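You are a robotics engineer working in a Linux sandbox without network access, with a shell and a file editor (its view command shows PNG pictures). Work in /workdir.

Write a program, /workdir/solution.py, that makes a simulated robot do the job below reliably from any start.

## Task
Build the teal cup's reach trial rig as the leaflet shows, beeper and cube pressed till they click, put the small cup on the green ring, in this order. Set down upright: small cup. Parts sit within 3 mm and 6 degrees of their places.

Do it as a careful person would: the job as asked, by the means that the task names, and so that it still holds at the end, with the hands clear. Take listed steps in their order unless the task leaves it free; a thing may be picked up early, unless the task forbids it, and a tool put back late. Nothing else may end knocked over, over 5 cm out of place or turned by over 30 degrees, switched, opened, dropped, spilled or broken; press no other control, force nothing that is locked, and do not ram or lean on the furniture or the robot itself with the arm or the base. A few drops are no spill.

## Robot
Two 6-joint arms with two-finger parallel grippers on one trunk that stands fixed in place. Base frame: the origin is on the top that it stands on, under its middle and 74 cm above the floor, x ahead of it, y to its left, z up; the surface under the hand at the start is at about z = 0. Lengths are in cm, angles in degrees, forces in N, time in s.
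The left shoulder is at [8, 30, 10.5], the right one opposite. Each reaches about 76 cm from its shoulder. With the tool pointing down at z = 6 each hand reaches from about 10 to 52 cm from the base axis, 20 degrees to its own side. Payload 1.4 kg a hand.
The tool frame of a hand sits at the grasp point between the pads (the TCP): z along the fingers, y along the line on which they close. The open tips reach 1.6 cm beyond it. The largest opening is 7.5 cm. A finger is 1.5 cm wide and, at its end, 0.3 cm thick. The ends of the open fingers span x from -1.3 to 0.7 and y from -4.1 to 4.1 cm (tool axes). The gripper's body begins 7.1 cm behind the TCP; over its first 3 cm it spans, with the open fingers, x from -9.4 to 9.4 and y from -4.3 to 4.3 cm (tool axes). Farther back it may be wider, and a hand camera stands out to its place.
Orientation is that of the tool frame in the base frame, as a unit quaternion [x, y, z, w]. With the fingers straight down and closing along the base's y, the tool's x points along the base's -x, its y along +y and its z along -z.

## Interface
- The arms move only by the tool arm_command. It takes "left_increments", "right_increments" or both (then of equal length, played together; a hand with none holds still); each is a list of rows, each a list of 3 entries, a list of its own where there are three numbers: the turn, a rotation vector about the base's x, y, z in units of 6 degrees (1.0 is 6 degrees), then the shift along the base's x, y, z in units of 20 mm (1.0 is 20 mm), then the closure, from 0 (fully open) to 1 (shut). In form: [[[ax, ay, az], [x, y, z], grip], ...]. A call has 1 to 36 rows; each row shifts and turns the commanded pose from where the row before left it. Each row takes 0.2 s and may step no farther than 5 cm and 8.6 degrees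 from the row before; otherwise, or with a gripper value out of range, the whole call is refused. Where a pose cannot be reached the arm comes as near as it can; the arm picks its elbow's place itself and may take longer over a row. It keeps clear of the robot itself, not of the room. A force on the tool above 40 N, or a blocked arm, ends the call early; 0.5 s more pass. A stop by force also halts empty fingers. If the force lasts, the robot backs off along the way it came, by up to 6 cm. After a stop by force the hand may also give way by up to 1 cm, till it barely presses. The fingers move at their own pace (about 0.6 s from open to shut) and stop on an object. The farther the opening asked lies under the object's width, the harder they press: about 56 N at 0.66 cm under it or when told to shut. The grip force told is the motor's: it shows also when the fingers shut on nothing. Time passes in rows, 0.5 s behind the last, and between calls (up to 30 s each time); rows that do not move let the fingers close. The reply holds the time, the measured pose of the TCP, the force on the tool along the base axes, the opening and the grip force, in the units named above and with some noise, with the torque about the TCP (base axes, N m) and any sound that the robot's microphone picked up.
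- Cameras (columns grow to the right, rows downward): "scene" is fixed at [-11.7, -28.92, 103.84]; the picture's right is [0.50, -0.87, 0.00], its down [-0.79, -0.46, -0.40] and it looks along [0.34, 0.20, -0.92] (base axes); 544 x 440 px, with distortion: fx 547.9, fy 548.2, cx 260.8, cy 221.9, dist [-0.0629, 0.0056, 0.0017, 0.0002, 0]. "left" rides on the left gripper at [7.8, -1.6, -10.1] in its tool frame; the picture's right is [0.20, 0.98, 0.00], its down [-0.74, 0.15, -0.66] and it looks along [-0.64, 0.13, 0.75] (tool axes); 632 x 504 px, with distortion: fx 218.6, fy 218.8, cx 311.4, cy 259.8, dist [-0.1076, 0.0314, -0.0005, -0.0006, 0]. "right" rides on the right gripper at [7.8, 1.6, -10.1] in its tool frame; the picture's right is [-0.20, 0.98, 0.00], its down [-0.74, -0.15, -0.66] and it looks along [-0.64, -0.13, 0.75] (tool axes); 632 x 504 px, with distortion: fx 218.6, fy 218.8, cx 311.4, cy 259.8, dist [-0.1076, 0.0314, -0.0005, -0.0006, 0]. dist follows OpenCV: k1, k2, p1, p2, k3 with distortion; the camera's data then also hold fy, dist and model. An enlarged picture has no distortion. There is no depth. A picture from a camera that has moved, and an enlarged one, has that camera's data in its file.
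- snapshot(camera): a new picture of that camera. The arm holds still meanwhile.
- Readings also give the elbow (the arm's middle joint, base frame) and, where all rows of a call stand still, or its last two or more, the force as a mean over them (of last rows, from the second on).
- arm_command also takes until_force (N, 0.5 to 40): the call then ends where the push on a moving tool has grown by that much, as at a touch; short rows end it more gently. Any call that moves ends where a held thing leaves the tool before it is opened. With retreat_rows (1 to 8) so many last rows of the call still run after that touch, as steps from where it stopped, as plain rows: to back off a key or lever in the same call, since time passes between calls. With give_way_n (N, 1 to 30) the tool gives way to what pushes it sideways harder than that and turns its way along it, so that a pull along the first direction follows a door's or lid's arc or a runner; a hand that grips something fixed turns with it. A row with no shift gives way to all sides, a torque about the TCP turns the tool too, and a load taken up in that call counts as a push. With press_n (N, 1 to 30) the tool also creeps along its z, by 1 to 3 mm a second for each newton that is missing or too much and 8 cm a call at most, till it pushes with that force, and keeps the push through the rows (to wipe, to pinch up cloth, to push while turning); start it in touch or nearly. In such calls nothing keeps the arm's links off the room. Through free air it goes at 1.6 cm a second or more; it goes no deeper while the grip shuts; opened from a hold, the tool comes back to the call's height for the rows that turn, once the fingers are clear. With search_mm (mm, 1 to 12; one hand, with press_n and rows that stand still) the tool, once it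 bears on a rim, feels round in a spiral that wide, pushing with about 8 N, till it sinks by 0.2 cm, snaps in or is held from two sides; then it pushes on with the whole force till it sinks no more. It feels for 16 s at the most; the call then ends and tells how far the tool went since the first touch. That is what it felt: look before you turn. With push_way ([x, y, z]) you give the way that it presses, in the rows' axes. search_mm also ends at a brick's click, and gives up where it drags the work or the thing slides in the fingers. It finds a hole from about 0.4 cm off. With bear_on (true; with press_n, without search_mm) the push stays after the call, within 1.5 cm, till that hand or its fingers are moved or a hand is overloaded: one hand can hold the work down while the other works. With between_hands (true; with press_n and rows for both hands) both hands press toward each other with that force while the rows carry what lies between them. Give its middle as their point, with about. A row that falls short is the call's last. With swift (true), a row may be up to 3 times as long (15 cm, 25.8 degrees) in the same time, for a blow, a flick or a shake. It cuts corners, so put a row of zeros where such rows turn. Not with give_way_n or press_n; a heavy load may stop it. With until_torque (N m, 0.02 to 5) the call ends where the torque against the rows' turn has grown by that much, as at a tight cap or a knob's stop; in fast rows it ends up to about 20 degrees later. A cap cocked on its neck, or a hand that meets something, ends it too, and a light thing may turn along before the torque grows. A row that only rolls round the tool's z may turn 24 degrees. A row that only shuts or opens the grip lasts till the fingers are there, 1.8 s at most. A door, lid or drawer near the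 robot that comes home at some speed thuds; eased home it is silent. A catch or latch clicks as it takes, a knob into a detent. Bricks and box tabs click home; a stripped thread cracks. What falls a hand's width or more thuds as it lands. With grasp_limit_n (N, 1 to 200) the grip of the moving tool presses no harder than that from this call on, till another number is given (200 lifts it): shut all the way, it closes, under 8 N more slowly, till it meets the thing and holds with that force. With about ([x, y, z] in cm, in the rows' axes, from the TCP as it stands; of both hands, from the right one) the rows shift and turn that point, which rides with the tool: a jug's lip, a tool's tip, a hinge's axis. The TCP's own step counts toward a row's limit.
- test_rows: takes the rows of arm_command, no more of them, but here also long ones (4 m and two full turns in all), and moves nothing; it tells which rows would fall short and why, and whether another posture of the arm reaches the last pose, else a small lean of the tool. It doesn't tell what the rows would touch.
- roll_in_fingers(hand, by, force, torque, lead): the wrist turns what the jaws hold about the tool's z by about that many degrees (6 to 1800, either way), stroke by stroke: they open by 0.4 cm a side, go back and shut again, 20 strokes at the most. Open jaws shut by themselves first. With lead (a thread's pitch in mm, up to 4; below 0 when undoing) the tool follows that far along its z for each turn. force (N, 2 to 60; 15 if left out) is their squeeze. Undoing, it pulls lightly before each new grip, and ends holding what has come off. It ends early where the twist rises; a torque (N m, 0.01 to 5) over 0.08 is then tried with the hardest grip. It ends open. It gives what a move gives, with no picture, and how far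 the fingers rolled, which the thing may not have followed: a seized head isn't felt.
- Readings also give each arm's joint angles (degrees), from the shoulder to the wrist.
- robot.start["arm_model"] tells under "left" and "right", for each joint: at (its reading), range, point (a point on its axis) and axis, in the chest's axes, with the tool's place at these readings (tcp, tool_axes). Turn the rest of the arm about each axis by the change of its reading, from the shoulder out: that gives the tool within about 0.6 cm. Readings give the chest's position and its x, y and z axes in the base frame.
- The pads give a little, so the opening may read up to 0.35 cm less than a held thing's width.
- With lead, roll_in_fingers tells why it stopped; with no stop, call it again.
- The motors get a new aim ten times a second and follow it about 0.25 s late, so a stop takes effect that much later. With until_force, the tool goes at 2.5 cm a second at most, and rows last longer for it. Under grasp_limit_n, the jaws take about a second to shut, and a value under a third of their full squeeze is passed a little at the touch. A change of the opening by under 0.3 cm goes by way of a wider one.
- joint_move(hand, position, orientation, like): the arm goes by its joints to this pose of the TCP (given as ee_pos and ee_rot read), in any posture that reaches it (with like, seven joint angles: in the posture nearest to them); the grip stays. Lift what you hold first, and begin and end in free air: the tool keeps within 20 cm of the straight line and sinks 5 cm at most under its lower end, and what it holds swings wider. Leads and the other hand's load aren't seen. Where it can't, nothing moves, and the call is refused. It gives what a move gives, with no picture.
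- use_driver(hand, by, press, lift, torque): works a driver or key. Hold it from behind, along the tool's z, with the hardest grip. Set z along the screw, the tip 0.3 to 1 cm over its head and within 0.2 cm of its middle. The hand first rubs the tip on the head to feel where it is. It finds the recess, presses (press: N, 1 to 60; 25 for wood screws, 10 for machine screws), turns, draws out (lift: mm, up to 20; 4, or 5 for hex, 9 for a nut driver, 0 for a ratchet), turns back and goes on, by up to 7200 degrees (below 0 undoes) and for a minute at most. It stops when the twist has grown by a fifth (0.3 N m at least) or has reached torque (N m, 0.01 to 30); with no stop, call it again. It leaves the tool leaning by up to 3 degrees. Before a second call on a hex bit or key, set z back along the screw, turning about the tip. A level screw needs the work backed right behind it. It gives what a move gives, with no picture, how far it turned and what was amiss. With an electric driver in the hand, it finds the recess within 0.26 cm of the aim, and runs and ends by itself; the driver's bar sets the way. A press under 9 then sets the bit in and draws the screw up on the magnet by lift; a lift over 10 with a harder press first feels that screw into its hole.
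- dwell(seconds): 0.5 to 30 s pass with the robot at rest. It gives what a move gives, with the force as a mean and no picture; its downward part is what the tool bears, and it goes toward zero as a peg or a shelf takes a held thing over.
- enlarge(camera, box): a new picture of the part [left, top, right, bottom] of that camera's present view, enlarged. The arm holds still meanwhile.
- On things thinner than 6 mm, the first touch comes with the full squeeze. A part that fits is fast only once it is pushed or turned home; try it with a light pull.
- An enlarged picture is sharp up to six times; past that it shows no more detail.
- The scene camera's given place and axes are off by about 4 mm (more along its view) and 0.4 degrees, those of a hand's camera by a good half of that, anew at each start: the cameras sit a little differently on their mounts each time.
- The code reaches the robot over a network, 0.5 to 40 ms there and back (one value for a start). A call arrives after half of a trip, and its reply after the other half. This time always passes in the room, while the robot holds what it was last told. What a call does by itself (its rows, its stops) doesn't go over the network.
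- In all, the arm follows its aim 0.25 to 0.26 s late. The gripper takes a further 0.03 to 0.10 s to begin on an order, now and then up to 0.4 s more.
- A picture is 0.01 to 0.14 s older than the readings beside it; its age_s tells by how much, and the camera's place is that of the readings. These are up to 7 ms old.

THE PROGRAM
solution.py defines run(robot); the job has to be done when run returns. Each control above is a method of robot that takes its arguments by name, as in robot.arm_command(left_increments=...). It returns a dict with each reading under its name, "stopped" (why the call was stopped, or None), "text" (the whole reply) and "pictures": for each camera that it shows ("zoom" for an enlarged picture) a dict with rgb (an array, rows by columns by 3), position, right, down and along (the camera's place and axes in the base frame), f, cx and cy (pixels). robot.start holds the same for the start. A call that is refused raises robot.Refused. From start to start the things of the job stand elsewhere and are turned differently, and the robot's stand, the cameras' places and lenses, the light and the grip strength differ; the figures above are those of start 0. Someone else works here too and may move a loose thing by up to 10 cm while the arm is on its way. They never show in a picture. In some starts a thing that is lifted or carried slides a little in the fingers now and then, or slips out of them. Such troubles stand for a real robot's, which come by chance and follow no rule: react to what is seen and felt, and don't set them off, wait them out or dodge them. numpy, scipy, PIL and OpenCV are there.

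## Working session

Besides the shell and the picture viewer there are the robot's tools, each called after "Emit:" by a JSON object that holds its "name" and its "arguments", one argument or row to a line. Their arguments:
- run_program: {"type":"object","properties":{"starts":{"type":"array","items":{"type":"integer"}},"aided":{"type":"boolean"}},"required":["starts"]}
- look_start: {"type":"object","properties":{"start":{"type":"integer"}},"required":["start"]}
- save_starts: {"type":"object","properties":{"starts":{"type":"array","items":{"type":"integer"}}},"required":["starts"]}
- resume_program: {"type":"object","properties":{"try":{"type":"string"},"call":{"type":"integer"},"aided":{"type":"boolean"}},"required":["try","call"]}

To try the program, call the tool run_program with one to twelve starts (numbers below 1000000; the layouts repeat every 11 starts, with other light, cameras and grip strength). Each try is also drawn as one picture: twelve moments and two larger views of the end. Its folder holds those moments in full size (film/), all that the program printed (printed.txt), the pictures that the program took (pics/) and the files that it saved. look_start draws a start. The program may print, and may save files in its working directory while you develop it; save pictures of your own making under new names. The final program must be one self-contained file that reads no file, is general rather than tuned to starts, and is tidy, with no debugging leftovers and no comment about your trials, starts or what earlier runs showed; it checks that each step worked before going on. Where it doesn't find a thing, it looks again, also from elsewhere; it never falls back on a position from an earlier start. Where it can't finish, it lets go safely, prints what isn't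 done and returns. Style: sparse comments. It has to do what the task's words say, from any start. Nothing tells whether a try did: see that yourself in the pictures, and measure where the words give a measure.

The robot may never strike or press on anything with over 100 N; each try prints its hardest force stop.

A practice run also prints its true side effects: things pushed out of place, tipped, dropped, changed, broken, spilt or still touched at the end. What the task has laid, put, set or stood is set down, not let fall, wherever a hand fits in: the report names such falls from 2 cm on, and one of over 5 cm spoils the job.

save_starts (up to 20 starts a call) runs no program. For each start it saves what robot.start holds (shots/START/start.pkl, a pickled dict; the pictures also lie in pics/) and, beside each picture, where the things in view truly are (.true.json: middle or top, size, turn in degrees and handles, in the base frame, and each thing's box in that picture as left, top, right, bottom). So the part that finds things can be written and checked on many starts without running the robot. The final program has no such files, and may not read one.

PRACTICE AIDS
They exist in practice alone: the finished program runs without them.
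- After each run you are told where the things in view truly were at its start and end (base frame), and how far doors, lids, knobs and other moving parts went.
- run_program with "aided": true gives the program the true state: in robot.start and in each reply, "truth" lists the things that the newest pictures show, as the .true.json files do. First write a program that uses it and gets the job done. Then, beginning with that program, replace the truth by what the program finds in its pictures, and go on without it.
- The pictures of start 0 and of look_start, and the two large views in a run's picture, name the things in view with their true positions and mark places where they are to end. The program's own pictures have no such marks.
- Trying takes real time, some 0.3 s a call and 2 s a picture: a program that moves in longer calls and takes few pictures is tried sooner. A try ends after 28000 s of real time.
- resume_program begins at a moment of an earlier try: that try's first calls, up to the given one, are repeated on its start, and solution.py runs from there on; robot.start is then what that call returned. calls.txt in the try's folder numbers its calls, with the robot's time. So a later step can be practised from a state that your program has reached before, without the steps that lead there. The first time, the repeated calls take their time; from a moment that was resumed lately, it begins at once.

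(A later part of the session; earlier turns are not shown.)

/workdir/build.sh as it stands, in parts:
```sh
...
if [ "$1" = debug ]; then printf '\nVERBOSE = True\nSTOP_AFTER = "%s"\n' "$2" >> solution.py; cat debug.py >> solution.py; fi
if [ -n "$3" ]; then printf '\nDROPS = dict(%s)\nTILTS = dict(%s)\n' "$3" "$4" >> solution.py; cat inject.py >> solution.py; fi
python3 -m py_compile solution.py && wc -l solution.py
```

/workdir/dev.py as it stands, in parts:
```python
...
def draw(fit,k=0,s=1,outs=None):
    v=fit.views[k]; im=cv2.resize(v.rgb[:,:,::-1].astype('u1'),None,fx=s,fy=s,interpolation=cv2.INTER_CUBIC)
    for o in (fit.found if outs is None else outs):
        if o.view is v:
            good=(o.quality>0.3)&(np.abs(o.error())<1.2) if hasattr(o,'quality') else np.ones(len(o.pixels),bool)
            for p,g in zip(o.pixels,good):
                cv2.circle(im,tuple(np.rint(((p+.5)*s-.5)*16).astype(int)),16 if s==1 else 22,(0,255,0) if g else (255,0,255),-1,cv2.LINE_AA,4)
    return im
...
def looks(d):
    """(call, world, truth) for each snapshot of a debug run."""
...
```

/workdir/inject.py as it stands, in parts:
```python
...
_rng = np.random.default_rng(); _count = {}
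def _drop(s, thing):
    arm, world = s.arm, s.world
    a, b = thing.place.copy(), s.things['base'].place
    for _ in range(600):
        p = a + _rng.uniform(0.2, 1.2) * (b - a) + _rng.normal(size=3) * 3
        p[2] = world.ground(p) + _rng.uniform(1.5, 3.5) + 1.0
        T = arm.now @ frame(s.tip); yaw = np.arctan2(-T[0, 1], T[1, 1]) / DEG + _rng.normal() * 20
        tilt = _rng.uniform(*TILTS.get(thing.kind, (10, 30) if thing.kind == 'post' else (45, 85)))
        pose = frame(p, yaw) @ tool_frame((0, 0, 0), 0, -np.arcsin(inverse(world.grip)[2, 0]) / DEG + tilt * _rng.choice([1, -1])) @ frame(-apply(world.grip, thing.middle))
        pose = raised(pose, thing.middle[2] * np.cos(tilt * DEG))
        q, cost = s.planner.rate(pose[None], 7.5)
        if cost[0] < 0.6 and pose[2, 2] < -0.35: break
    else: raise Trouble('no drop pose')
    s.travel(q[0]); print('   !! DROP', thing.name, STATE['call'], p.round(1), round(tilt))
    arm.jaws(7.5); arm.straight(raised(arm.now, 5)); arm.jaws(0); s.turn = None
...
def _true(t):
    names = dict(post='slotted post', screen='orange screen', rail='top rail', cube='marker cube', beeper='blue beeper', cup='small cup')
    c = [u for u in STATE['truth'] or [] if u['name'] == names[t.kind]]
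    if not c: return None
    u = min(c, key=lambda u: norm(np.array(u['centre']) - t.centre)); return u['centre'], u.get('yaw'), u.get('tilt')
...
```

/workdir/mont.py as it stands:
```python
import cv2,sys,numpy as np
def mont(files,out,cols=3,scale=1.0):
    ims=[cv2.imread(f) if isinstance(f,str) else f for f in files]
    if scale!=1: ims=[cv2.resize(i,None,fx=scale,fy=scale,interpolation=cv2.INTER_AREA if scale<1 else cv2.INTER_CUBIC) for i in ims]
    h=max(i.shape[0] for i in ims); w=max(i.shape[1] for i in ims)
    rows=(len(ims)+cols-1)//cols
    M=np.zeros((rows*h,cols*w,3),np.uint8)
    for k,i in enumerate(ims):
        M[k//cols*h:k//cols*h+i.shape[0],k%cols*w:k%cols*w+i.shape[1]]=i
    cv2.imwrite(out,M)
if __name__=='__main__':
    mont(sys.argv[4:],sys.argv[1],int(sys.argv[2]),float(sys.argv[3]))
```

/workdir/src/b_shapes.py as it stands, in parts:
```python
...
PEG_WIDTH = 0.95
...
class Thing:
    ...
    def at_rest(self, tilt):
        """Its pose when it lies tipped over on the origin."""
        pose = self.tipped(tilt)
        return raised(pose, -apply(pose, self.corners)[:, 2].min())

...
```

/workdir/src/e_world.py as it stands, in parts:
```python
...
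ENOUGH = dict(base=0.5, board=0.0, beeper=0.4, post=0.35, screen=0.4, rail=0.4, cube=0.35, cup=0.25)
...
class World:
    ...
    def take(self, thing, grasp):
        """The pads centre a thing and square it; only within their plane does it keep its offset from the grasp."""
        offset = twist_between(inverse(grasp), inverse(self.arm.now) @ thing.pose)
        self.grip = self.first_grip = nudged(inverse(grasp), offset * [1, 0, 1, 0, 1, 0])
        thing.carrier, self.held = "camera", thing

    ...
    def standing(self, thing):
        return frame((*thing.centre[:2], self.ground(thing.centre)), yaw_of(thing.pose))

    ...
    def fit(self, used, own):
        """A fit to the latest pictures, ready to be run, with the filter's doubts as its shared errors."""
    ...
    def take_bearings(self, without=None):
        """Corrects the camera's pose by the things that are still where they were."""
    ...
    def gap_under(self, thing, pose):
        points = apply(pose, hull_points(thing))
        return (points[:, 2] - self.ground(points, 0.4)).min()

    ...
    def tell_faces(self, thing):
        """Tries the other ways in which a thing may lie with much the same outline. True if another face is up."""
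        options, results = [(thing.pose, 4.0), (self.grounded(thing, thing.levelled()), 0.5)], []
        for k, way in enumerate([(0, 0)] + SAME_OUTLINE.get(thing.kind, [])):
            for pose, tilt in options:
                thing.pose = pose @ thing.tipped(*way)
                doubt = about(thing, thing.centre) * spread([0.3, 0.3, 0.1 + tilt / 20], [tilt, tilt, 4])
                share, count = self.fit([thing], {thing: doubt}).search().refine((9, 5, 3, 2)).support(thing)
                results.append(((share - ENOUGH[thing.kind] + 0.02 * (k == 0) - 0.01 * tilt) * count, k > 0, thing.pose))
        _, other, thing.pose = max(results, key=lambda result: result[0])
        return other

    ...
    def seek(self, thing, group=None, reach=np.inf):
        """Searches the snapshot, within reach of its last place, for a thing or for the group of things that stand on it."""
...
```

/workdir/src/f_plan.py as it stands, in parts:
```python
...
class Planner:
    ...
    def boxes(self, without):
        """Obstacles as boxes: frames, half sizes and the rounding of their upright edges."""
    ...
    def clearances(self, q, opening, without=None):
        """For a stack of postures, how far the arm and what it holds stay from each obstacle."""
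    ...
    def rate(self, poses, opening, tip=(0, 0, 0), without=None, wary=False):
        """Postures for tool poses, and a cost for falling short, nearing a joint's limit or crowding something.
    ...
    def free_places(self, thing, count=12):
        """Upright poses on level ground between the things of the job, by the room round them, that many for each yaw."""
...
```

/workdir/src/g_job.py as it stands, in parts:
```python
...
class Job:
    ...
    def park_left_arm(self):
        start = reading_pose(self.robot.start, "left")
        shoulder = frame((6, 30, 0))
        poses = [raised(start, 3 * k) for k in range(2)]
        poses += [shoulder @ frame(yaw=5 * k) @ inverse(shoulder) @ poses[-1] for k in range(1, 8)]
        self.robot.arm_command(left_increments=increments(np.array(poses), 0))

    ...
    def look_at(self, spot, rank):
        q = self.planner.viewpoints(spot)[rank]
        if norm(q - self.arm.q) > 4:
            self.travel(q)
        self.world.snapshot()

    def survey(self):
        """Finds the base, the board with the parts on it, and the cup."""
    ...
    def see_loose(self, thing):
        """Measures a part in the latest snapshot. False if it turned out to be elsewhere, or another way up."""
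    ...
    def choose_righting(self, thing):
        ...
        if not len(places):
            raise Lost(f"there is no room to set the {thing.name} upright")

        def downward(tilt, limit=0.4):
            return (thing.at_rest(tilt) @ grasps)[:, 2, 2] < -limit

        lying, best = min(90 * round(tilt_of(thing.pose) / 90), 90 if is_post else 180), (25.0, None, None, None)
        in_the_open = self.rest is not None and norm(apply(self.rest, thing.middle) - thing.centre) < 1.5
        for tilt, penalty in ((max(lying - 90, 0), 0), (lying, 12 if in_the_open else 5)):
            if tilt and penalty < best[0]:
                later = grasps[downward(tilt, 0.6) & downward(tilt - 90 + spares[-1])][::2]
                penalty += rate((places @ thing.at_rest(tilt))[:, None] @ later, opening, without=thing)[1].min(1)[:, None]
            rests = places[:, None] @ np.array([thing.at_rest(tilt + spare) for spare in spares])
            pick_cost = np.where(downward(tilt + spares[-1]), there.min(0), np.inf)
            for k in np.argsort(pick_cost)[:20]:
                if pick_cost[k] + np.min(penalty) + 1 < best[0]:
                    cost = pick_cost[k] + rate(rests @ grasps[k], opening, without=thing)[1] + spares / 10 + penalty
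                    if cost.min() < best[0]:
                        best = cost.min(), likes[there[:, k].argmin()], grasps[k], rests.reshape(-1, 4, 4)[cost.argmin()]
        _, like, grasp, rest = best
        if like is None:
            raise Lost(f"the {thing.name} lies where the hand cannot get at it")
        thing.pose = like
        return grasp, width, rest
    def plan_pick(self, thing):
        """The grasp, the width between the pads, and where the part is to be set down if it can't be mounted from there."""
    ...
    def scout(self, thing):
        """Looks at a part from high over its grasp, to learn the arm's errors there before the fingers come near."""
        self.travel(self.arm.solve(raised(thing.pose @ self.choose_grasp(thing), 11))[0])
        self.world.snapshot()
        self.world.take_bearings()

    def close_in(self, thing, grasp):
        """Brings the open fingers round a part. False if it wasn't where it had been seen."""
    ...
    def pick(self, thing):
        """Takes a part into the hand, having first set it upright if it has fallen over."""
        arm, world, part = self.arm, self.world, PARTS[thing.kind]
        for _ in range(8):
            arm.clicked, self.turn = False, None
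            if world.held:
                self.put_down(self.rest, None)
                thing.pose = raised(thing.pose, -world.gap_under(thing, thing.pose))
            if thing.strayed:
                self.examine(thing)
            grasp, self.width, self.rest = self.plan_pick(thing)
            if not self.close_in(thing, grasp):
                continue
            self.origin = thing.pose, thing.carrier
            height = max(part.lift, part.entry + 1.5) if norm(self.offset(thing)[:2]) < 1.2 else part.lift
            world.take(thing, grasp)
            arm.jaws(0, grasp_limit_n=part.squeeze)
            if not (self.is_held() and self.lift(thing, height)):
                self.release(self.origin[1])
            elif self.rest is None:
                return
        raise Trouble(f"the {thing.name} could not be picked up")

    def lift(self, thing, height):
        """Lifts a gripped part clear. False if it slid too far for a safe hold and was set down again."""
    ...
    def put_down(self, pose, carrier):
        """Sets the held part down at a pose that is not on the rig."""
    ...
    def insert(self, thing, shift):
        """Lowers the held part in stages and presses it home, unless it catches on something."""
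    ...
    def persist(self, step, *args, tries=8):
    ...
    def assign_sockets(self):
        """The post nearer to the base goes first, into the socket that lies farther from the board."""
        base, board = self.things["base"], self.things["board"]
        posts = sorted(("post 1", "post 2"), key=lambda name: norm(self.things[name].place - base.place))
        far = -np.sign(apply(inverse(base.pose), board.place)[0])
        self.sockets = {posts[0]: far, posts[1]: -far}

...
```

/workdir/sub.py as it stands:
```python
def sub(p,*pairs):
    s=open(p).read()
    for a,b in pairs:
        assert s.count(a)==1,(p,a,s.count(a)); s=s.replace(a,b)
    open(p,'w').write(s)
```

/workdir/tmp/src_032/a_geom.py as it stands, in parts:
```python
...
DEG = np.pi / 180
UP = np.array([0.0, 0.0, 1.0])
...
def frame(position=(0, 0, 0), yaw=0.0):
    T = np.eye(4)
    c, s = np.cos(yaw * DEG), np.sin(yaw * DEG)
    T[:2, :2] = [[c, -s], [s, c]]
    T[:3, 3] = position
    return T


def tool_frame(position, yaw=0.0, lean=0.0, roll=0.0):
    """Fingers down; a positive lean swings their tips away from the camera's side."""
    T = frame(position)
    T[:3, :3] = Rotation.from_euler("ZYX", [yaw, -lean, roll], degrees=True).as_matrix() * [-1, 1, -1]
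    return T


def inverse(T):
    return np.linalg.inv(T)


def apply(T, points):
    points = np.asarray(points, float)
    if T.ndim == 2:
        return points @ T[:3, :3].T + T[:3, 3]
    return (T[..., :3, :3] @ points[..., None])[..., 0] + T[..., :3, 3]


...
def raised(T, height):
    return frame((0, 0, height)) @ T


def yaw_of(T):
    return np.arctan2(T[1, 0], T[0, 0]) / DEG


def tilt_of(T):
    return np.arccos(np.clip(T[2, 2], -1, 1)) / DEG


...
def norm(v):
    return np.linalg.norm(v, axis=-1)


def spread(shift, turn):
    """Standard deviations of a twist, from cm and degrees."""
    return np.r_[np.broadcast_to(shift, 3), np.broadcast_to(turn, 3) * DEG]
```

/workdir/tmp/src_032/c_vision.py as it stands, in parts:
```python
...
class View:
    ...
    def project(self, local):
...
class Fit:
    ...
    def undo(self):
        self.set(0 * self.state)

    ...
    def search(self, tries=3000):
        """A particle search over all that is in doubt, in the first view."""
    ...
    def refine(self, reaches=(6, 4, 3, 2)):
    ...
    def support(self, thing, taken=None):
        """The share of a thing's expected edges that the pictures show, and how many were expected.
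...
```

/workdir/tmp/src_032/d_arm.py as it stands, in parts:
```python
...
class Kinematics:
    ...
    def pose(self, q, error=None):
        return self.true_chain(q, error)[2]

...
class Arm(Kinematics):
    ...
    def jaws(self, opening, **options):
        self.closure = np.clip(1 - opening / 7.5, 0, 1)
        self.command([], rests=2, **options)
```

```bash
cd /workdir && cat > tmp/t3.py <<'E'
import os; os.chdir('/workdir'); import sys; sys.path.insert(0,'.')
from dev import *
for c,s,make,truth in looks('runs/032_start162'):
    if c in (140,):
        w=make(); p=Planner(w.arm,w); r=w.things['rail']; r.strayed=True; r.carrier=None
        w.take_bearings(r); w.seek(r,reach=13); w.tell_faces(r)
        likes=np.array([r.pose@frame(yaw=y) for y in (0,180)]); print((likes@frame(yaw=90))[:,2,:2])
        like=likes[(likes@frame(yaw=90))[:,2,0].argmin()]
        P=p.free_places(r)
        for yaw in (0,180):
            for lean in range(-180,180,10):
                g=tool_frame((0,0,2.7),90+yaw,lean)@frame(-1.15*UP); T=like@g
                if T[2,2]<-0.6:
                    q,cost=p.rate(T[None],2.95,wary=True); cl=p.clearances(q,2.95)[0]
                    rests=P[:,None]@np.array([r.at_rest(t) for t in (0,14,28)]); c2=p.rate(rests@g,2.95,without=r,wary=True)[1]
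                    rests=P[:,None]@np.array([r.at_rest(90)]); c3=p.rate(rests@g,2.95,without=r,wary=True)[1]
                    print(yaw,lean,'z',T[:3,2],'x',T[:3,0],q[0].round(),cost.round(1),cl.min().round(2),cl.argmin(),len(cl),'rest',c2.min(0).round(1),c3.min().round(1))
E
OMP_NUM_THREADS=1 python3 tmp/t3.py
```

```text
[[-1.  0.]
 [ 1. -0.]]
0 40 z [-0.73  0.24 -0.64] x [-0.61  0.2   0.77] [28. 45. 90. 86. 58. 33.] [157.3] -4.06 1 45 rest [0. 0. 0.] 63.1
0 50 z [-0.61  0.2  -0.77] x [-0.73  0.24  0.64] [30. 37. 95. 78. 63. 39.] [40.] -0.75 1 45 rest [1.1 0.  0. ] 19.1
0 60 z [-0.47  0.15 -0.87] x [-0.82  0.27  0.5 ] [ 32.  29. 100.  71.  68.  46.] [27.7] -0.73 36 45 rest [7.2 0.2 0. ] 0.3
0 70 z [-0.32  0.11 -0.94] x [-0.89  0.29  0.34] [ 35.  22. 105.  65.  75.  51.] [24.5] -0.73 36 45 rest [20.1  4.2  0. ] 0.3
0 80 z [-0.16  0.05 -0.98] x [-0.94  0.3   0.17] [ 39.  16. 110.  60.  82.  57.] [22.5] -0.71 36 45 rest [40.7 10.7  1.5] 0.2
0 90 z [ 0.  0. -1.] x [-0.95  0.31 -0.  ] [ 44.  10. 115.  55.  90.  62.] [21.6] -0.68 36 45 rest [45.7 28.   7.7] 0.1
0 100 z [ 0.17 -0.05 -0.98] x [-0.94  0.3  -0.17] [ 50.   6. 118.  52.  99.  67.] [24.9] -0.81 36 45 rest [51.4 43.3 21.8] 0.1
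0 110 z [ 0.33 -0.11 -0.94] x [-0.89  0.29 -0.34] [ 56.   3. 122.  49. 109.  72.] [26.3] -0.84 36 45 rest [70.4 48.4 41.1] 0.2
0 120 z [ 0.48 -0.15 -0.87] x [-0.82  0.27 -0.5 ] [ 62.   2. 124.  47. 120.  78.] [26.7] -0.84 36 45 rest [80.1 56.6 46. ] 0.2
0 130 z [ 0.61 -0.2  -0.77] x [-0.73  0.24 -0.64] [ 68.   3. 126.  47. 130.  85.] [27.4] -0.83 36 45 rest [89.3 70.9 52.1] 0.2
0 140 z [ 0.73 -0.24 -0.64] x [-0.61  0.2  -0.77] [ 74.   6. 127.  49. 140.  93.] [28.4] -0.83 36 45 rest [104.4  80.2  68.2] 3.5
180 -140 z [ 0.73 -0.24 -0.64] x [ 0.61 -0.2   0.77] [ 87.  20. 128.  47. 138. -69.] [57.3] -1.54 0 45 rest [120.9 113.3 102.8] 63.1
180 -130 z [ 0.61 -0.2  -0.77] x [ 0.73 -0.24  0.64] [ 83.  13. 128.  46. 130. -76.] [32.1] -0.81 36 45 rest [118.2 108.3  95.9] 19.1
180 -120 z [ 0.48 -0.15 -0.87] x [ 0.82 -0.27  0.5 ] [ 79.   8. 128.  46. 120. -83.] [27.2] -0.81 36 45 rest [113.9 102.   88.4] 0.3
180 -110 z [ 0.33 -0.11 -0.94] x [ 0.89 -0.29  0.34] [ 73.   5. 127.  48. 110. -89.] [27.3] -0.83 36 45 rest [108.1  93.7 108.8] 0.3
180 -100 z [ 0.17 -0.05 -0.98] x [ 0.94 -0.3   0.17] [ 67.   3. 125.  51. 100. -95.] [28.4] -0.89 36 45 rest [101.   91.8  91. ] 0.2
180 -90 z [ 0.  0. -1.] x [ 0.95 -0.31  0.  ] [  61.    4.  122.   54.   90. -102.] [28.] -0.89 36 45 rest [98.7 96.  72. ] 0.1
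180 -80 z [-0.16  0.05 -0.98] x [ 0.94 -0.3  -0.17] [  54.    6.  118.   59.   81. -108.] [27.9] -0.89 36 45 rest [86.7 77.5 29.6] 0.1
180 -70 z [-0.32  0.11 -0.94] x [ 0.89 -0.29 -0.34] [  48.   10.  114.   65.   72. -116.] [29.1] -0.89 36 45 rest [89.4 48.6  0.4] 0.2
180 -60 z [-0.47  0.15 -0.87] x [ 0.82 -0.27 -0.5 ] [  46.   14.  110.   70.   69. -117.] [33.2] -0.85 36 45 rest [68.   7.5  0. ] 0.2
180 -50 z [-0.61  0.2  -0.77] x [ 0.73 -0.24 -0.64] [  45.   18.  106.   74.   67. -117.] [36.4] -0.72 36 45 rest [30.  0.  0.] 0.2
180 -40 z [-0.73  0.24 -0.64] x [ 0.61 -0.2  -0.77] [  43.   22.  102.   78.   65. -117.] [38.9] -0.61 36 45 rest [0.4 0.  0. ] 3.1
```

```bash
cd /workdir && cat >> tmp/t3.py <<'E'
        T=like@tool_frame((0,0,2.7),90,90)@frame(-1.15*UP); print(T, list(w.things), w.things['cube'].centre, r.centre, w.things['post 1'].centre)
        B=p.boxes(None); print([b[36] for b in B])
E
OMP_NUM_THREADS=1 python3 tmp/t3.py | tail -9
```

```text
180 -40 z [-0.73  0.24 -0.64] x [ 0.61 -0.2  -0.77] [  43.   22.  102.   78.   65. -117.] [38.9] -0.61 36 45 rest [0.4 0.  0. ] 3.1
[[-0.95  0.31  0.   23.69]
 [ 0.31  0.95  0.   -8.12]
 [-0.    0.   -1.    3.39]
 [ 0.    0.    0.    1.  ]] ['base', 'board', 'post 1', 'post 2', 'cube', 'beeper', 'screen', 'rail', 'cup'] [22.3  -7.11  2.59] [22.55 -7.75  2.23] [ 30.31 -29.38   6.87]
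[array([[-0.26,  0.97,  0.  , 22.3 ],
       [-0.97, -0.26,  0.  , -7.11],
       [ 0.  ,  0.  ,  1.  ,  2.59],
       [ 0.  ,  0.  ,  0.  ,  1.  ]], dtype=float32), array([1.82, 1.82, 1.79], dtype=float32), np.float32(0.0)]
```

```bash
cd /workdir && cat > tmp/t2.py <<'E'
import os; os.chdir('/workdir'); import sys; sys.path.insert(0,'.')
from dev import *
ims=[]
for c,s,make,truth in looks('runs/032_start162'):
    if c in (140,144,146,148,150,156):
        w=make(); p=Planner(w.arm,w); r=w.things['rail']; r.strayed=True; r.carrier=None
        w.take_bearings(r); t=time.time()
        ok=w.seek(r,reach=13); print(c,ok,r.centre,round(tilt_of(r.pose)),r.pose[:3,0],r.pose[:3,2],round(time.time()-t,1),w.things['cube'].centre)
        if ok: print('  faces',w.tell_faces(r),r.centre,round(tilt_of(r.pose)),r.pose[:3,2])
        f=w.fit([r,w.things['cube']],{r:spread(0.05,0.5)}).refine((3,2)); print('  support',f.support(r))
        u=w.views[0].project(apply(inverse(w.camera),r.centre)); x0=int(np.clip(u[0]-105,0,632-210)); y0=int(np.clip(u[1]-80,0,504-160))
        ims.append(draw(f,0,2)[2*y0:2*y0+320,2*x0:2*x0+420])
cv2.imwrite('tmp/m.png',np.vstack([np.hstack(ims[:3]),np.hstack(ims[3:6])]))
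E
OMP_NUM_THREADS=1 python3 tmp/t2.py
```

```text
140 True [22.47 -7.8   2.52] 88 [-0.31 -0.95  0.02] [ 0.95 -0.31  0.04] 2.5 [20.25 -6.77  2.59]
  faces False [22.55 -7.75  2.23] 90 [ 0.95 -0.31  0.  ]
  support (np.float64(0.6484869645779068), np.float64(38.599999999999994))
144 True [22.41 -8.21  3.04] 83 [-0.31 -0.95 -0.  ] [ 0.94 -0.3   0.13] 2.5 [20.24 -6.67  2.59]
  faces False [22.59 -7.73  2.23] 90 [ 0.95 -0.31 -0.  ]
  support (np.float64(0.6713746297255837), np.float64(47.89999999999999))
146 True [22.44 -7.78  2.36] 92 [-0.31 -0.95  0.01] [ 0.95 -0.31 -0.03] 3.4 [20.21 -6.69  2.59]
  faces False [22.44 -7.79  2.38] 92 [ 0.95 -0.31 -0.03]
  support (np.float64(0.6042015221913867), np.float64(44.45))
148 True [22.67 -7.99  2.3 ] 89 [-0.31 -0.95  0.01] [ 0.95 -0.31  0.01] 3.2 [20.44 -6.96  2.59]
  faces False [22.7  -7.98  2.23] 90 [ 0.95 -0.31  0.  ]
  support (np.float64(0.7587408579147998), np.float64(39.900000000000006))
150 True [22.59 -7.86  2.74] 88 [-0.28 -0.96 -0.07] [ 0.96 -0.28  0.04] 3.7 [20.56 -6.85  2.59]
  faces False [22.83 -7.87  2.22] 90 [ 0.95 -0.31  0.  ]
  support (np.float64(0.8237497744000546), np.float64(38.6))
156 True [22.8  -7.87  2.47] 89 [-0.32 -0.95  0.02] [ 0.95 -0.32  0.02] 3.6 [20.58 -6.8   2.59]
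  faces False [22.86 -7.79  2.23] 90 [ 0.95 -0.31 -0.  ]
  support (np.float64(0.7337285437565347), np.float64(48.95))
```

View /workdir/tmp/m.png

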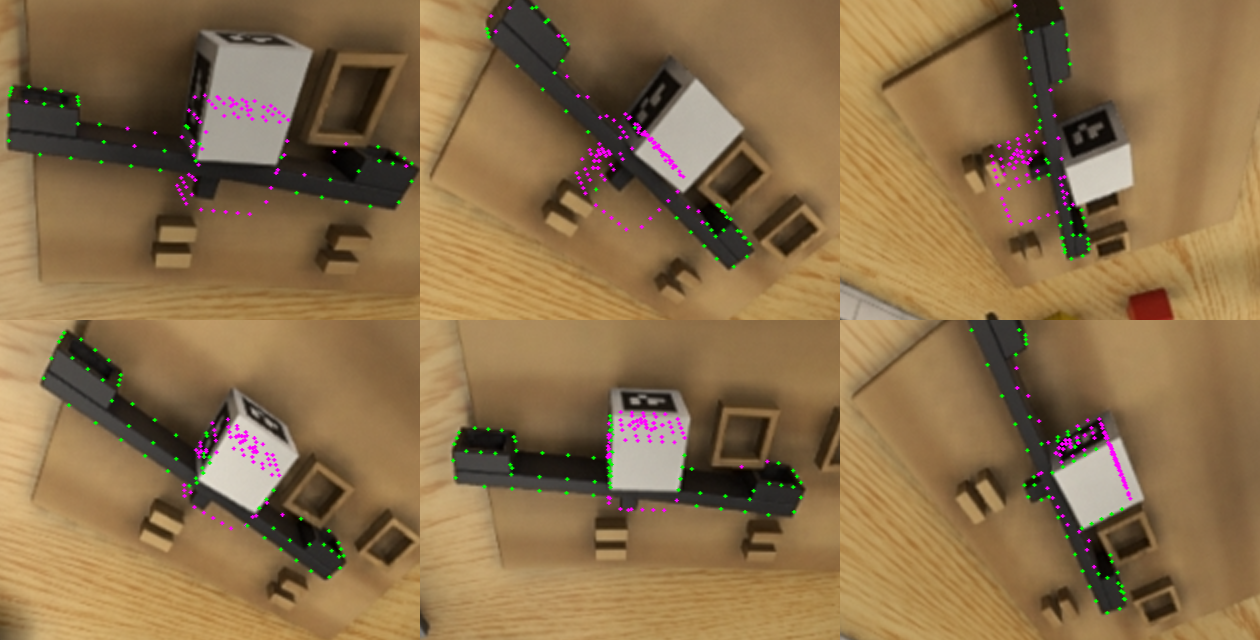

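```bash
cd /workdir && python3 - <<'E'
from sub import sub
sub('src/e_world.py',
("""                share, count = self.fit([thing], {thing: doubt}).search().refine((9, 5, 3, 2)).support(thing)
                results.append(((share - ENOUGH[thing.kind] + 0.02 * (k == 0) - 0.01 * tilt) * count, k > 0, thing.pose))
""", """                fit = self.fit([thing], {thing: doubt}).search().refine((9, 5, 3, 2))
                share, count = fit.support(thing)
                merit = (share - ENOUGH[thing.kind] + 0.02 * (k == 0) - 0.01 * tilt) * count
                results.append((merit, k > 0, self.camera @ inverse(fit.camera) @ thing.pose))
                fit.undo()
"""))
E
cat > tmp/t3.py <<'E'
import os; os.chdir('/workdir'); import sys; sys.path.insert(0,'.')
from dev import *
for c,s,make,truth in looks('runs/032_start162'):
    if c in (140,148):
        w=make(); p=Planner(w.arm,w); r=w.things['rail']; r.strayed=True; r.carrier=None
        w.take_bearings(r); w.seek(r,reach=13); w.tell_faces(r); print(r.centre,w.things['cube'].centre)
        j=Job.__new__(Job); j.arm,j.world,j.planner,j.things,j.rest=w.arm,w,p,w.things,None; t=time.time()
        g,wd,rest=j.plan_pick(r); print(time.time()-t)
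        for T in (r.pose@g,rest@g):
            q,cost=p.rate(T[None],3,without=r); print('  tool',T[:3,3],'z',T[:3,2],'x',T[:3,0],q,cost,p.clearances(q,3).min())
        print('  rest',rest[:3,3],tilt_of(rest),rest[:3,0])
E
OMP_NUM_THREADS=1 python3 tmp/t3.py
```

```text
[22.52 -7.76  2.24] [20.25 -6.77  2.59]
3.047100782394409
  tool [23.55 -8.1   3.38] z [ 0.1  -0.03 -0.99] x [-0.95  0.31 -0.11] [[ 47.36   7.36 116.97  52.99  95.75  64.87]] [0.74] 0.2645485997200012
  tool [ 12.97 -57.49   2.57] z [-0.1  -0.03 -0.99] x [ 0.95  0.3  -0.1 ] [[-79.39   6.47 119.01  53.19  98.28  82.69]] [0.13] 0.9437236785888672
  rest [ 15.43 -56.71   1.42] 89.99999999998434 [-0.3   0.95 -0.  ]
[22.69 -7.98  2.22] [20.44 -6.96  2.59]
3.178288698196411
  tool [23.72 -8.32  3.37] z [ 0.1  -0.03 -0.99] x [-0.94  0.31 -0.1 ] [[ 47.59   7.61 116.7   53.18  95.76  64.87]] [0.77] 0.2644767761230469
  tool [ 12.97 -57.49   2.57] z [-0.1  -0.03 -0.99] x [ 0.95  0.3  -0.1 ] [[-79.26   5.84 119.75  52.98  98.36  82.6 ]] [0.13] 0.9435911178588867
  rest [ 15.43 -56.72   1.42] 89.99999999998434 [-0.3   0.95 -0.  ]
```

```bash
cd /workdir && cat >> tmp/t3.py <<'E'
        if c==148: continue
        likes=np.array([r.pose@frame(yaw=y) for y in (0,180)])
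        like=likes[(likes@frame(yaw=90))[:,2,0].argmin()]
        P=p.free_places(r);print([(tuple(x[:3,3].round(1).tolist()),round(yaw_of(x))) for x in P])
        for yaw in (0,180):
            for lean in range(-180,180,10):
                g=tool_frame((0,0,2.7),90+yaw,lean)@frame(-1.15*UP); T=like@g
                if T[2,2]<-0.6 and abs(lean)<=90:
                    q,cost=p.rate(T[None],2.95,wary=True); cl=p.clearances(q,2.95)[0]
                    rests=P[:,None]@np.array([r.at_rest(t) for t in (0,14,28)]); c2=p.rate(rests@g,2.95,without=r,wary=True)[1]
                    print(yaw,lean,'z',T[:3,2],q[0].round(),cost.round(1),cl.min().round(2),cl.argmin(),'rest',c2.min(0).round(1),c2.argmin(0))
E
OMP_NUM_THREADS=1 python3 tmp/t3.py | sed -n 6,20p
```

```text
[((14.0, -57.2, 0.0), 108), ((14.0, -57.2, 0.0), -72), ((15.0, -3.2, 0.8), 78), ((15.0, -3.2, 0.8), -102), ((27.0, -21.2, 0.0), -12), ((27.0, -21.2, 0.0), 168), ((14.0, -57.2, 0.0), -132), ((14.0, -57.2, 0.0), 48), ((30.0, -19.2, 0.0), -162), ((30.0, -19.2, 0.0), 18), ((14.0, -53.2, 0.0), -162), ((14.0, -53.2, 0.0), 18)]
0 40 z [-0.73  0.24 -0.64] [28. 45. 90. 86. 58. 33.] [152.6] -4.06 1 rest [0. 0. 0.] [1 2 4]
0 50 z [-0.61  0.2  -0.77] [30. 37. 95. 78. 63. 39.] [35.1] -0.74 1 rest [2.7 0.  0. ] [1 1 6]
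0 60 z [-0.47  0.15 -0.87] [ 32.  29. 100.  71.  68.  46.] [11.8] -0.13 32 rest [8.4 0.6 0. ] [1 1 2]
0 70 z [-0.32  0.11 -0.94] [ 35.  22. 106.  65.  75.  51.] [10.] -0.13 32 rest [15.5  5.8  0. ] [1 1 1]
0 80 z [-0.16  0.05 -0.98] [ 39.  16. 110.  60.  82.  57.] [5.8] 0.01 32 rest [34.4 11.5  3.1] [1 1 1]
0 90 z [ 0.  0. -1.] [ 44.  10. 115.  55.  90.  62.] [2.] 0.34 39 rest [44.2 20.5  8.8] [5 1 1]
180 -90 z [ 0.  0. -1.] [  61.    3.  122.   54.   90. -102.] [18.1] -0.48 36 rest [44.6 34.6 70.1] [11 11  5]
180 -80 z [-0.16  0.05 -0.98] [  54.    6.  118.   59.   81. -108.] [9.5] -0.12 39 rest [37.4 77.9 29.6] [11  5  1]
180 -70 z [-0.32  0.11 -0.94] [  48.   10.  114.   65.   72. -116.] [13.8] -0.3 39 rest [94.6 48.6  0.4] [5 1 1]
180 -60 z [-0.47  0.15 -0.87] [  46.   14.  110.   70.   69. -117.] [19.] -0.31 39 rest [71.2  7.5  0. ] [5 1 1]
180 -50 z [-0.61  0.2  -0.77] [  45.   18.  106.   74.   67. -117.] [27.3] -0.41 39 rest [30.  0.  0.] [1 1 5]
180 -40 z [-0.73  0.24 -0.64] [  43.   22.  102.   78.   65. -117.] [29.2] -0.25 39 rest [0.4 0.  0. ] [1 1 8]
[22.69 -7.98  2.22] [20.44 -6.96  2.59]
3.1408305168151855
```

```bash
cd /workdir && python3 - <<'E'
from sub import sub
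sub('src/g_job.py',
("""        for tilt, penalty in ((max(lying - 90, 0), 0), (lying, 12 if in_the_open else 5)):
            if tilt and penalty < best[0]:
""", """        far = norm(places[:, :3, 3] - thing.centre)[:, None] / 30
        for tilt, penalty in ((max(lying - 90, 0), far), (lying, far + (12 if in_the_open else 5))):
            if tilt and penalty.min() < best[0]:
"""),
("                penalty += rate((places @ thing.at_rest(tilt))[:, None] @ later, opening, without=thing)[1].min(1)[:, None]",
 "                penalty = penalty + rate((places @ thing.at_rest(tilt))[:, None] @ later, opening, without=thing)[1].min(1)[:, None]"),
("np.min(penalty) + 1", "penalty.min() + 1"))
sub('inject.py',
("        pose = raised(pose, thing.middle[2] * np.cos(tilt * DEG))\n",
 """        if thing.kind == 'rail': pose = frame(p, yaw) @ tool_frame((0, 0, 0), 0, 0, tilt * _rng.choice([1, -1])) @ frame(-apply(world.grip, thing.middle))
        pose = raised(pose, thing.middle[2] * np.cos(tilt * DEG))
"""))
E
./build.sh debug rail "rail=1" "rail=(58,68)"
```

```text
2044 solution.py
```

Emit:
{"name": "run_program", "arguments": {
  "starts": [167,168,169,170,171,172],
  "aided": true
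}}

```text
start 167: the program ran to its end; ended at 314 s after 179 calls; force stops 0; side effects: none; picture: runs/033_start167/film.png
truly, at the start (base frame, cm): trial base middle [23.6, -18.4, 1.8], turned -75.0 degrees; slotted post middle [29.6, 17.6, 6.3], turned -95.0 degrees; slotted post middle [29.0, 11.2, 6.3], turned -95.0 degrees; orange screen middle [35.3, 8.6, 4.6], turned -95.0 degrees; top rail middle [22.0, 10.7, 2.3], turned -95.0 degrees; marker cube middle [28.6, 5.7, 2.6], turned -95.0 degrees; blue beeper middle [28.0, -0.8, 2.0], turned -95.0 degrees; small cup middle [27.7, -41.5, 4.1], turned -96.0 degrees; yellow wooden block middle [33.0, 29.0, 2.0], turned -76.0 degrees; blue wooden block middle [28.0, 40.0, 2.0], turned -93.0 degrees; trial rig leaflet middle [53.0, 16.5, 13.3], turned -90.0 degrees; microphone mute button middle [50.6, -16.0, 4.3], slid to -0.0 (shut 0.0, open 0.2); microphone middle [47.5, -14.4, 2.8], turned -26.0 degrees; red wooden block middle [23.0, 32.0, 2.0], turned -110.0 degrees; foam windscreen middle [42.0, -11.7, 3.7], turned -26.0 degrees; red tomato tub middle [38.7, -47.6, 4.1], turned 22.0 degrees
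truly, at the end (base frame, cm): trial base middle [23.6, -18.4, 1.8], turned -75.0 degrees; slotted post middle [26.8, -9.2, 6.9], turned -165.0 degrees; slotted post middle [30.9, -24.7, 6.9], turned -75.0 degrees; orange screen middle [28.8, -17.1, 7.4], turned -75.0 degrees; top rail middle [28.9, -17.0, 12.9], turned 105.0 degrees; marker cube middle [28.7, 5.7, 2.6], turned -93.0 degrees; blue beeper middle [20.1, -13.1, 2.6], turned -88.0 degrees; small cup middle [27.7, -41.5, 4.1], turned -96.0 degrees; green ring top [22.2, -22.9, 1.4], turned -75.0 degrees; blue wooden block middle [28.0, 40.0, 2.0], turned -93.0 degrees; green wooden block middle [22.0, 50.0, 2.0], turned -59.0 degrees; foam windscreen middle [42.0, -11.7, 3.7], turned -26.0 degrees; yellow corn tub middle [23.0, 62.0, 2.8], turned -60.0 degrees; cereal bowl middle [52.0, 47.0, 3.4], turned -90.0 degrees; yellow wooden block middle [33.0, 29.0, 2.0], turned -76.0 degrees; red wooden block middle [23.0, 32.0, 2.0], turned -110.0 degrees
truly, parts that move: microphone mute button slides from 0 (shut) to 2 (open) mm: -0 at the start, -0 to -0 on the way, -0 at the end
OK    !! DROP rail 139 [24.6  0.7  5. ] 60
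   !! find rail
   !! EXAM 149 rail [26.   1.   2.3] 0 False true ([23.7, 1.7, 2.6], -83.0, 2)

start 168: the program ran to its end; ended at 277 s after 151 calls; force stops 0; side effects: none; picture: runs/033_start168/film.png
truly, at the start (base frame, cm): trial base middle [22.6, -44.6, 1.8], turned -107.0 degrees; slotted post middle [21.5, -2.6, 6.3], turned -90.0 degrees; slotted post middle [21.5, -9.1, 6.3], turned -90.0 degrees; orange screen middle [27.9, -11.1, 4.6], turned -90.0 degrees; top rail middle [14.4, -10.1, 2.3], turned -90.0 degrees; marker cube middle [21.4, -14.6, 2.6], turned -90.0 degrees; blue beeper middle [21.4, -21.1, 2.0], turned -90.0 degrees; small cup middle [25.6, -67.4, 4.1], turned -95.0 degrees; foam windscreen middle [42.0, -31.7, 3.7], turned -26.0 degrees; microphone middle [47.5, -34.4, 2.8], turned -26.0 degrees; microphone mute button middle [50.6, -36.0, 4.3], slid to -0.0 (shut 0.0, open 0.2); cereal bowl middle [52.0, 27.0, 3.4], turned -90.0 degrees; blue wooden block middle [28.0, 20.0, 2.0], turned -93.0 degrees; green wooden block middle [22.0, 30.0, 2.0], turned -59.0 degrees; yellow corn tub middle [23.0, 42.0, 2.8], turned -60.0 degrees; yellow wooden block middle [33.0, 9.0, 2.0], turned -76.0 degrees
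truly, at the end (base frame, cm): trial base middle [22.6, -44.6, 1.8], turned -107.0 degrees; slotted post middle [30.2, -38.5, 6.9], turned -107.0 degrees; slotted post middle [25.5, -53.9, 6.9], turned -107.0 degrees; orange screen middle [27.8, -46.1, 7.4], turned 73.0 degrees; top rail middle [27.8, -46.2, 12.9], turned -107.0 degrees; marker cube middle [21.4, -14.6, 2.6], turned -90.0 degrees; blue beeper middle [22.4, -38.3, 2.6], turned -154.0 degrees; small cup middle [25.6, -67.4, 4.1], turned -95.0 degrees; green ring top [19.0, -47.7, 1.4], turned -107.0 degrees; yellow corn tub middle [23.0, 42.0, 2.8], turned -60.0 degrees; grey tray middle [47.0, 53.0, 1.8], turned 0.0 degrees; red tomato tub middle [41.3, -59.5, 4.1], turned 25.0 degrees; foam windscreen middle [42.0, -31.7, 3.7], turned -26.0 degrees; green wooden block middle [22.0, 30.0, 2.0], turned -59.0 degrees; microphone middle [47.5, -34.4, 2.8], turned -26.0 degrees; microphone mute button middle [50.6, -36.0, 4.3], slid to -0.0 (shut 0.0, open 0.2)
truly, parts that move: microphone mute button slides from 0 (shut) to 2 (open) mm: -0 at the start, -0 to -0 on the way, -0 at the end
OK Setback: no drop pose.

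start 169: the program ran to its end; ended at 310 s after 180 calls; force stops 0; side effects: none; picture: runs/033_start169/film.png
truly, at the start (base frame, cm): trial base middle [24.1, -19.8, 1.8], turned -93.0 degrees; slotted post middle [27.6, 19.6, 6.3], turned -97.0 degrees; slotted post middle [26.8, 13.2, 6.3], turned -97.0 degrees; orange screen middle [33.0, 10.4, 4.6], turned -97.0 degrees; top rail middle [19.7, 13.1, 2.3], turned -97.0 degrees; marker cube middle [26.1, 7.7, 2.6], turned -97.0 degrees; blue beeper middle [25.3, 1.3, 2.0], turned -97.0 degrees; small cup middle [28.2, -44.7, 4.1], turned -133.0 degrees; green ring top [21.4, -23.6, 1.4], turned -93.0 degrees; yellow wooden block middle [33.0, 29.0, 2.0], turned -76.0 degrees; blue wooden block middle [28.0, 40.0, 2.0], turned -93.0 degrees; trial rig leaflet middle [53.0, 16.5, 13.3], turned -90.0 degrees; red tomato tub middle [45.2, -44.9, 4.1], turned -36.0 degrees; microphone mute button middle [50.6, -16.0, 4.3], slid to -0.0 (shut 0.0, open 0.2); red wooden block middle [23.0, 32.0, 2.0], turned -110.0 degrees; microphone middle [47.5, -14.4, 2.8], turned -26.0 degrees
truly, at the end (base frame, cm): trial base middle [24.1, -19.8, 1.8], turned -93.0 degrees; slotted post middle [30.1, -12.1, 6.9], turned 177.0 degrees; orange screen middle [29.5, -20.2, 7.4], turned -93.0 degrees; top rail middle [29.6, -20.1, 12.9], turned -93.0 degrees; marker cube middle [26.1, 7.7, 2.6], turned -97.0 degrees; blue beeper middle [22.5, -13.6, 2.6], turned -107.0 degrees; small cup middle [28.2, -44.7, 4.1], turned -133.0 degrees; green ring top [21.4, -23.6, 1.4], turned -93.0 degrees; blue wooden block middle [28.0, 40.0, 2.0], turned -93.0 degrees; green wooden block middle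 [22.0, 50.0, 2.0], turned -59.0 degrees; foam windscreen middle [42.0, -11.7, 3.7], turned -26.0 degrees; cereal bowl middle [52.0, 47.0, 3.4], turned -90.0 degrees; microphone middle [47.5, -14.4, 2.8], turned -26.0 degrees; red wooden block middle [23.0, 32.0, 2.0], turned -110.0 degrees; yellow wooden block middle [33.0, 29.0, 2.0], turned -76.0 degrees; microphone mute button middle [50.6, -16.0, 4.3], slid to -0.0 (shut 0.0, open 0.2)
truly, parts that move: microphone mute button slides from 0 (shut) to 2 (open) mm: -0 at the start, -0 to -0 on the way, -0 at the end
OK    !! DROP rail 145 [21.4 -6.   4.1] 59
   !! EXAM 153 rail [21.9 -6.6  2.8] 2 True true ([21.7, -6.5, 2.7], -118.0, 2)

start 170: the program ran to its end; ended at 319 s after 180 calls; force stops 0; side effects: none; picture: runs/033_start170/film.png
truly, at the start (base frame, cm): trial base middle [21.8, -34.9, 1.8], turned -94.0 degrees; slotted post middle [20.3, 7.8, 6.3], turned -98.0 degrees; slotted post middle [19.4, 1.4, 6.3], turned -98.0 degrees; orange screen middle [25.5, -1.6, 4.6], turned -98.0 degrees; top rail middle [12.3, 1.4, 2.3], turned -98.0 degrees; marker cube middle [18.6, -4.1, 2.6], turned -98.0 degrees; blue beeper middle [17.6, -10.5, 2.0], turned -98.0 degrees; small cup middle [25.4, -57.1, 4.1], turned -130.0 degrees; green ring top [19.0, -38.7, 1.4], turned -94.0 degrees; foam windscreen middle [42.0, -21.7, 3.7], turned -26.0 degrees; microphone middle [47.5, -24.4, 2.8], turned -26.0 degrees; microphone mute button middle [50.6, -26.0, 4.3], slid to -0.0 (shut 0.0, open 0.2); blue wooden block middle [28.0, 30.0, 2.0], turned -93.0 degrees; yellow wooden block middle [33.0, 19.0, 2.0], turned -76.0 degrees; cereal bowl middle [52.0, 37.0, 3.4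], turned -90.0 degrees; red wooden block middle [23.0, 22.0, 2.0], turned -110.0 degrees
truly, at the end (base frame, cm): trial base middle [21.8, -34.9, 1.8], turned -94.0 degrees; slotted post middle [27.8, -27.3, 6.9], turned -95.0 degrees; slotted post middle [26.6, -43.3, 6.9], turned 176.0 degrees; orange screen middle [27.2, -35.2, 7.4], turned 86.0 degrees; top rail middle [27.2, -35.3, 12.9], turned -94.0 degrees; marker cube middle [18.6, -4.1, 2.6], turned -98.0 degrees; blue beeper middle [20.2, -28.8, 2.6], turned -121.0 degrees; small cup middle [25.4, -57.1, 4.1], turned -130.0 degrees; green ring top [19.0, -38.7, 1.4], turned -94.0 degrees; yellow corn tub middle [23.0, 52.0, 2.8], turned -60.0 degrees; green wooden block middle [22.0, 40.0, 2.0], turned -59.0 degrees; blue wooden block middle [28.0, 30.0, 2.0], turned -93.0 degrees; cereal bowl middle [52.0, 37.0, 3.4], turned -90.0 degrees; grey tray middle [47.0, 63.0, 1.8], turned 0.0 degrees; foam windscreen middle [42.0, -21.7, 3.7], turned -26.0 degrees; microphone middle [47.5, -24.4, 2.8], turned -26.0 degrees
truly, parts that move: microphone mute button slides from 0 (shut) to 2 (open) mm: -0 at the start, -0 to -0 on the way, -0 at the end
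OK Setback: no drop pose.

start 171: the program ran to its end; ended at 285 s after 166 calls; force stops 0; side effects: none; picture: runs/033_start171/film.png
truly, at the start (base frame, cm): trial base middle [22.9, -18.2, 1.8], turned -93.0 degrees; slotted post middle [21.9, 17.0, 6.3], turned -88.0 degrees; slotted post middle [22.1, 10.5, 6.3], turned -88.0 degrees; orange screen middle [28.7, 8.7, 4.6], turned -88.0 degrees; top rail middle [15.2, 9.2, 2.3], turned -88.0 degrees; marker cube middle [22.3, 5.0, 2.6], turned -88.0 degrees; blue beeper middle [22.5, -1.5, 2.0], turned -88.0 degrees; small cup middle [25.3, -45.2, 4.1], turned -128.0 degrees; green ring top [20.2, -22.1, 1.4], turned -93.0 degrees; yellow wooden block middle [33.0, 29.0, 2.0], turned -76.0 degrees; blue wooden block middle [28.0, 40.0, 2.0], turned -93.0 degrees; trial rig leaflet middle [53.0, 16.5, 13.3], turned -90.0 degrees; microphone mute button middle [50.6, -16.0, 4.3], slid to -0.0 (shut 0.0, open 0.2); red wooden block middle [23.0, 32.0, 2.0], turned -110.0 degrees; microphone middle [47.5, -14.4, 2.8], turned -26.0 degrees; foam windscreen middle [42.0, -11.7, 3.7], turned -26.0 degrees
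truly, at the end (base frame, cm): trial base middle [22.9, -18.2, 1.8], turned -93.0 degrees; slotted post middle [28.8, -10.5, 6.9], turned -93.0 degrees; orange screen middle [28.3, -18.6, 7.4], turned -93.0 degrees; top rail middle [28.4, -18.5, 12.9], turned -93.0 degrees; marker cube middle [22.3, 5.0, 2.6], turned -88.0 degrees; blue beeper middle [21.2, -12.1, 2.6], turned -94.0 degrees; small cup middle [25.3, -45.2, 4.1], turned -128.0 degrees; green ring top [20.2, -22.1, 1.4], turned -93.0 degrees; blue wooden block middle [28.0, 40.0, 2.0], turned -93.0 degrees; green wooden block middle [22.0, 50.0, 2.0], turned -59.0 degrees; yellow corn tub middle [23.0, 62.0, 2.8], turned -60.0 degrees; foam windscreen middle [42.0, -11.7, 3.7], turned -26.0 degrees; cereal bowl middle [52.0, 47.0, 3.4], turned -90.0 degrees; red wooden block middle [23.0, 32.0, 2.0], turned -110.0 degrees; yellow wooden block middle [33.0, 29.0, 2.0], turned -76.0 degrees; microphone middle [47.5, -14.4, 2.8], turned -26.0 degrees
truly, parts that move: microphone mute button slides from 0 (shut) to 2 (open) mm: -0 at the start, -0 to -0 on the way, -0 at the end
OK Setback: no drop pose.

start 172: the program ran to its end; ended at 321 s after 185 calls; force stops 0; side effects: none; picture: runs/033_start172/film.png
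truly, at the start (base frame, cm): trial base middle [23.2, -41.6, 1.8], turned -90.0 degrees; slotted post middle [30.4, -0.7, 6.3], turned -99.0 degrees; slotted post middle [29.4, -7.1, 6.3], turned -99.0 degrees; orange screen middle [35.5, -10.0, 4.6], turned -99.0 degrees; top rail middle [22.3, -7.0, 2.3], turned -99.0 degrees; marker cube middle [28.6, -12.5, 2.6], turned -99.0 degrees; blue beeper middle [27.6, -19.0, 2.0], turned -99.0 degrees; small cup middle [26.7, -63.5, 4.1], turned -97.0 degrees; green ring top [20.7, -45.6, 1.4], turned -90.0 degrees; foam windscreen middle [42.0, -31.7, 3.7], turned -26.0 degrees; microphone middle [47.5, -34.4, 2.8], turned -26.0 degrees; microphone mute button middle [50.6, -36.0, 4.3], slid to -0.0 (shut 0.0, open 0.2); cereal bowl middle [52.0, 27.0, 3.4], turned -90.0 degrees; blue wooden block middle [28.0, 20.0, 2.0], turned -93.0 degrees; green wooden block middle [22.0, 30.0, 2.0], turned -59.0 degrees; yellow corn tub middle [23.0, 42.0, 2.8], turned -60.0 degrees
truly, at the end (base frame, cm): trial base middle [23.2, -41.6, 1.8], turned -90.0 degrees; slotted post middle [28.8, -33.6, 6.9], turned -90.0 degrees; slotted post middle [28.7, -49.6, 6.9], turned -90.0 degrees; orange screen middle [28.7, -41.5, 7.4], turned 90.0 degrees; top rail middle [28.8, -41.7, 12.9], turned -90.0 degrees; marker cube middle [28.6, -12.5, 2.6], turned -99.0 degrees; blue beeper middle [21.3, -35.6, 2.6], turned -136.0 degrees; small cup middle [26.7, -63.5, 4.1], turned -97.0 degrees; green ring top [20.7, -45.6, 1.4], turned -90.0 degrees; yellow corn tub middle [23.0, 42.0, 2.8], turned -60.0 degrees; grey tray middle [47.0, 53.0, 1.8], turned 0.0 degrees; foam windscreen middle [42.0, -31.7, 3.7], turned -26.0 degrees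; microphone middle [47.5, -34.4, 2.8], turned -26.0 degrees; green wooden block middle [22.0, 30.0, 2.0], turned -59.0 degrees; microphone mute button middle [50.6, -36.0, 4.3], slid to -0.0 (shut 0.0, open 0.2); cereal bowl middle [52.0, 27.0, 3.4], turned -90.0 degrees
truly, parts that move: microphone mute button slides from 0 (shut) to 2 (open) mm: -0 at the start, -0 to -0 on the way, -0 at the end
OK    !! DROP rail 136 [ 21.4 -14.2   5.3] 59
   !! EXAM 144 rail [ 21.6 -14.2   2.3] 0 False true ([22.2, -13.8, 2.3], -94.0, 0)
```

```bash
cd /workdir && python3 - <<'E'
from sub import sub
sub('src/g_job.py',
("""                thing.pose = raised(thing.pose, -world.gap_under(thing, thing.pose))
""", """                thing.pose, thing.strayed = raised(thing.pose, -world.gap_under(thing, thing.pose)), True
"""))
E
cat >> inject.py <<'E'
def lay(s):
    s.park_left_arm(); s.survey(); s.assign_sockets(); s.scout(s.things['beeper'])
    t = s.things['rail']; _seat = s.seat; s.seat = lambda t: s.things['base'].pose @ frame((0, 5.5, 11.4))
    for _ in range(DROPS['lay']):
        best = []; P = s.planner.free_places(t)
        P = np.array([p @ frame(_rng.normal(size=3) * [1, 1, 0] * 0.7, _rng.normal() * 5) for p in P if -50 < p[1, 3]])
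        for yaw in (90, 270):
            for flip in (0, 180):
                for lean in range(-45, 46, 10):
                    g = tool_frame((0, 0, 2.7), yaw, lean) @ frame(-1.15 * UP)
                    c = s.planner.rate((t.pose @ frame(yaw=flip) @ g)[None], 3, wary=True)[1][0]
                    if c > 4: continue
                    R = P @ t.at_rest(75); c2 = s.planner.rate(R @ g, 3, without=t, wary=True)[1]
                    best += [(c + x + _rng.uniform(0, 2), flip, g, r) for x, r in zip(c2, R)]
        c, flip, g, rest = min(best, key=lambda b: b[0]); t.pose = t.pose @ frame(yaw=flip); print('   !! LAY', round(c, 1), rest[:3, 3].round(1), rest[:3, 2].round(1))
        s.width, s.rest = PEG_WIDTH, rest
        if not s.close_in(t, g): print('   !! no close_in'); continue
        s.origin = t.pose, t.carrier; s.world.take(t, g); s.arm.jaws(0); print('   !! width', s.arm.opening); s.lift(t, 3); s.put_down(rest, None)
        t.pose, t.strayed = s.world.standing(t), True
        s.persist(s.pick, t); print('   !! PICKED', STATE['call'], s.arm.opening, _true(t))
        s.put_down(*s.origin); s.look_at(t.centre, 0); s.see_loose(t)
if DROPS.get('lay'): Job.build = lay
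E
sed -i 's/\[:900\])/[:1500])/' debug.py; ./build.sh debug none "lay=2"
```

```text
2066 solution.py
```

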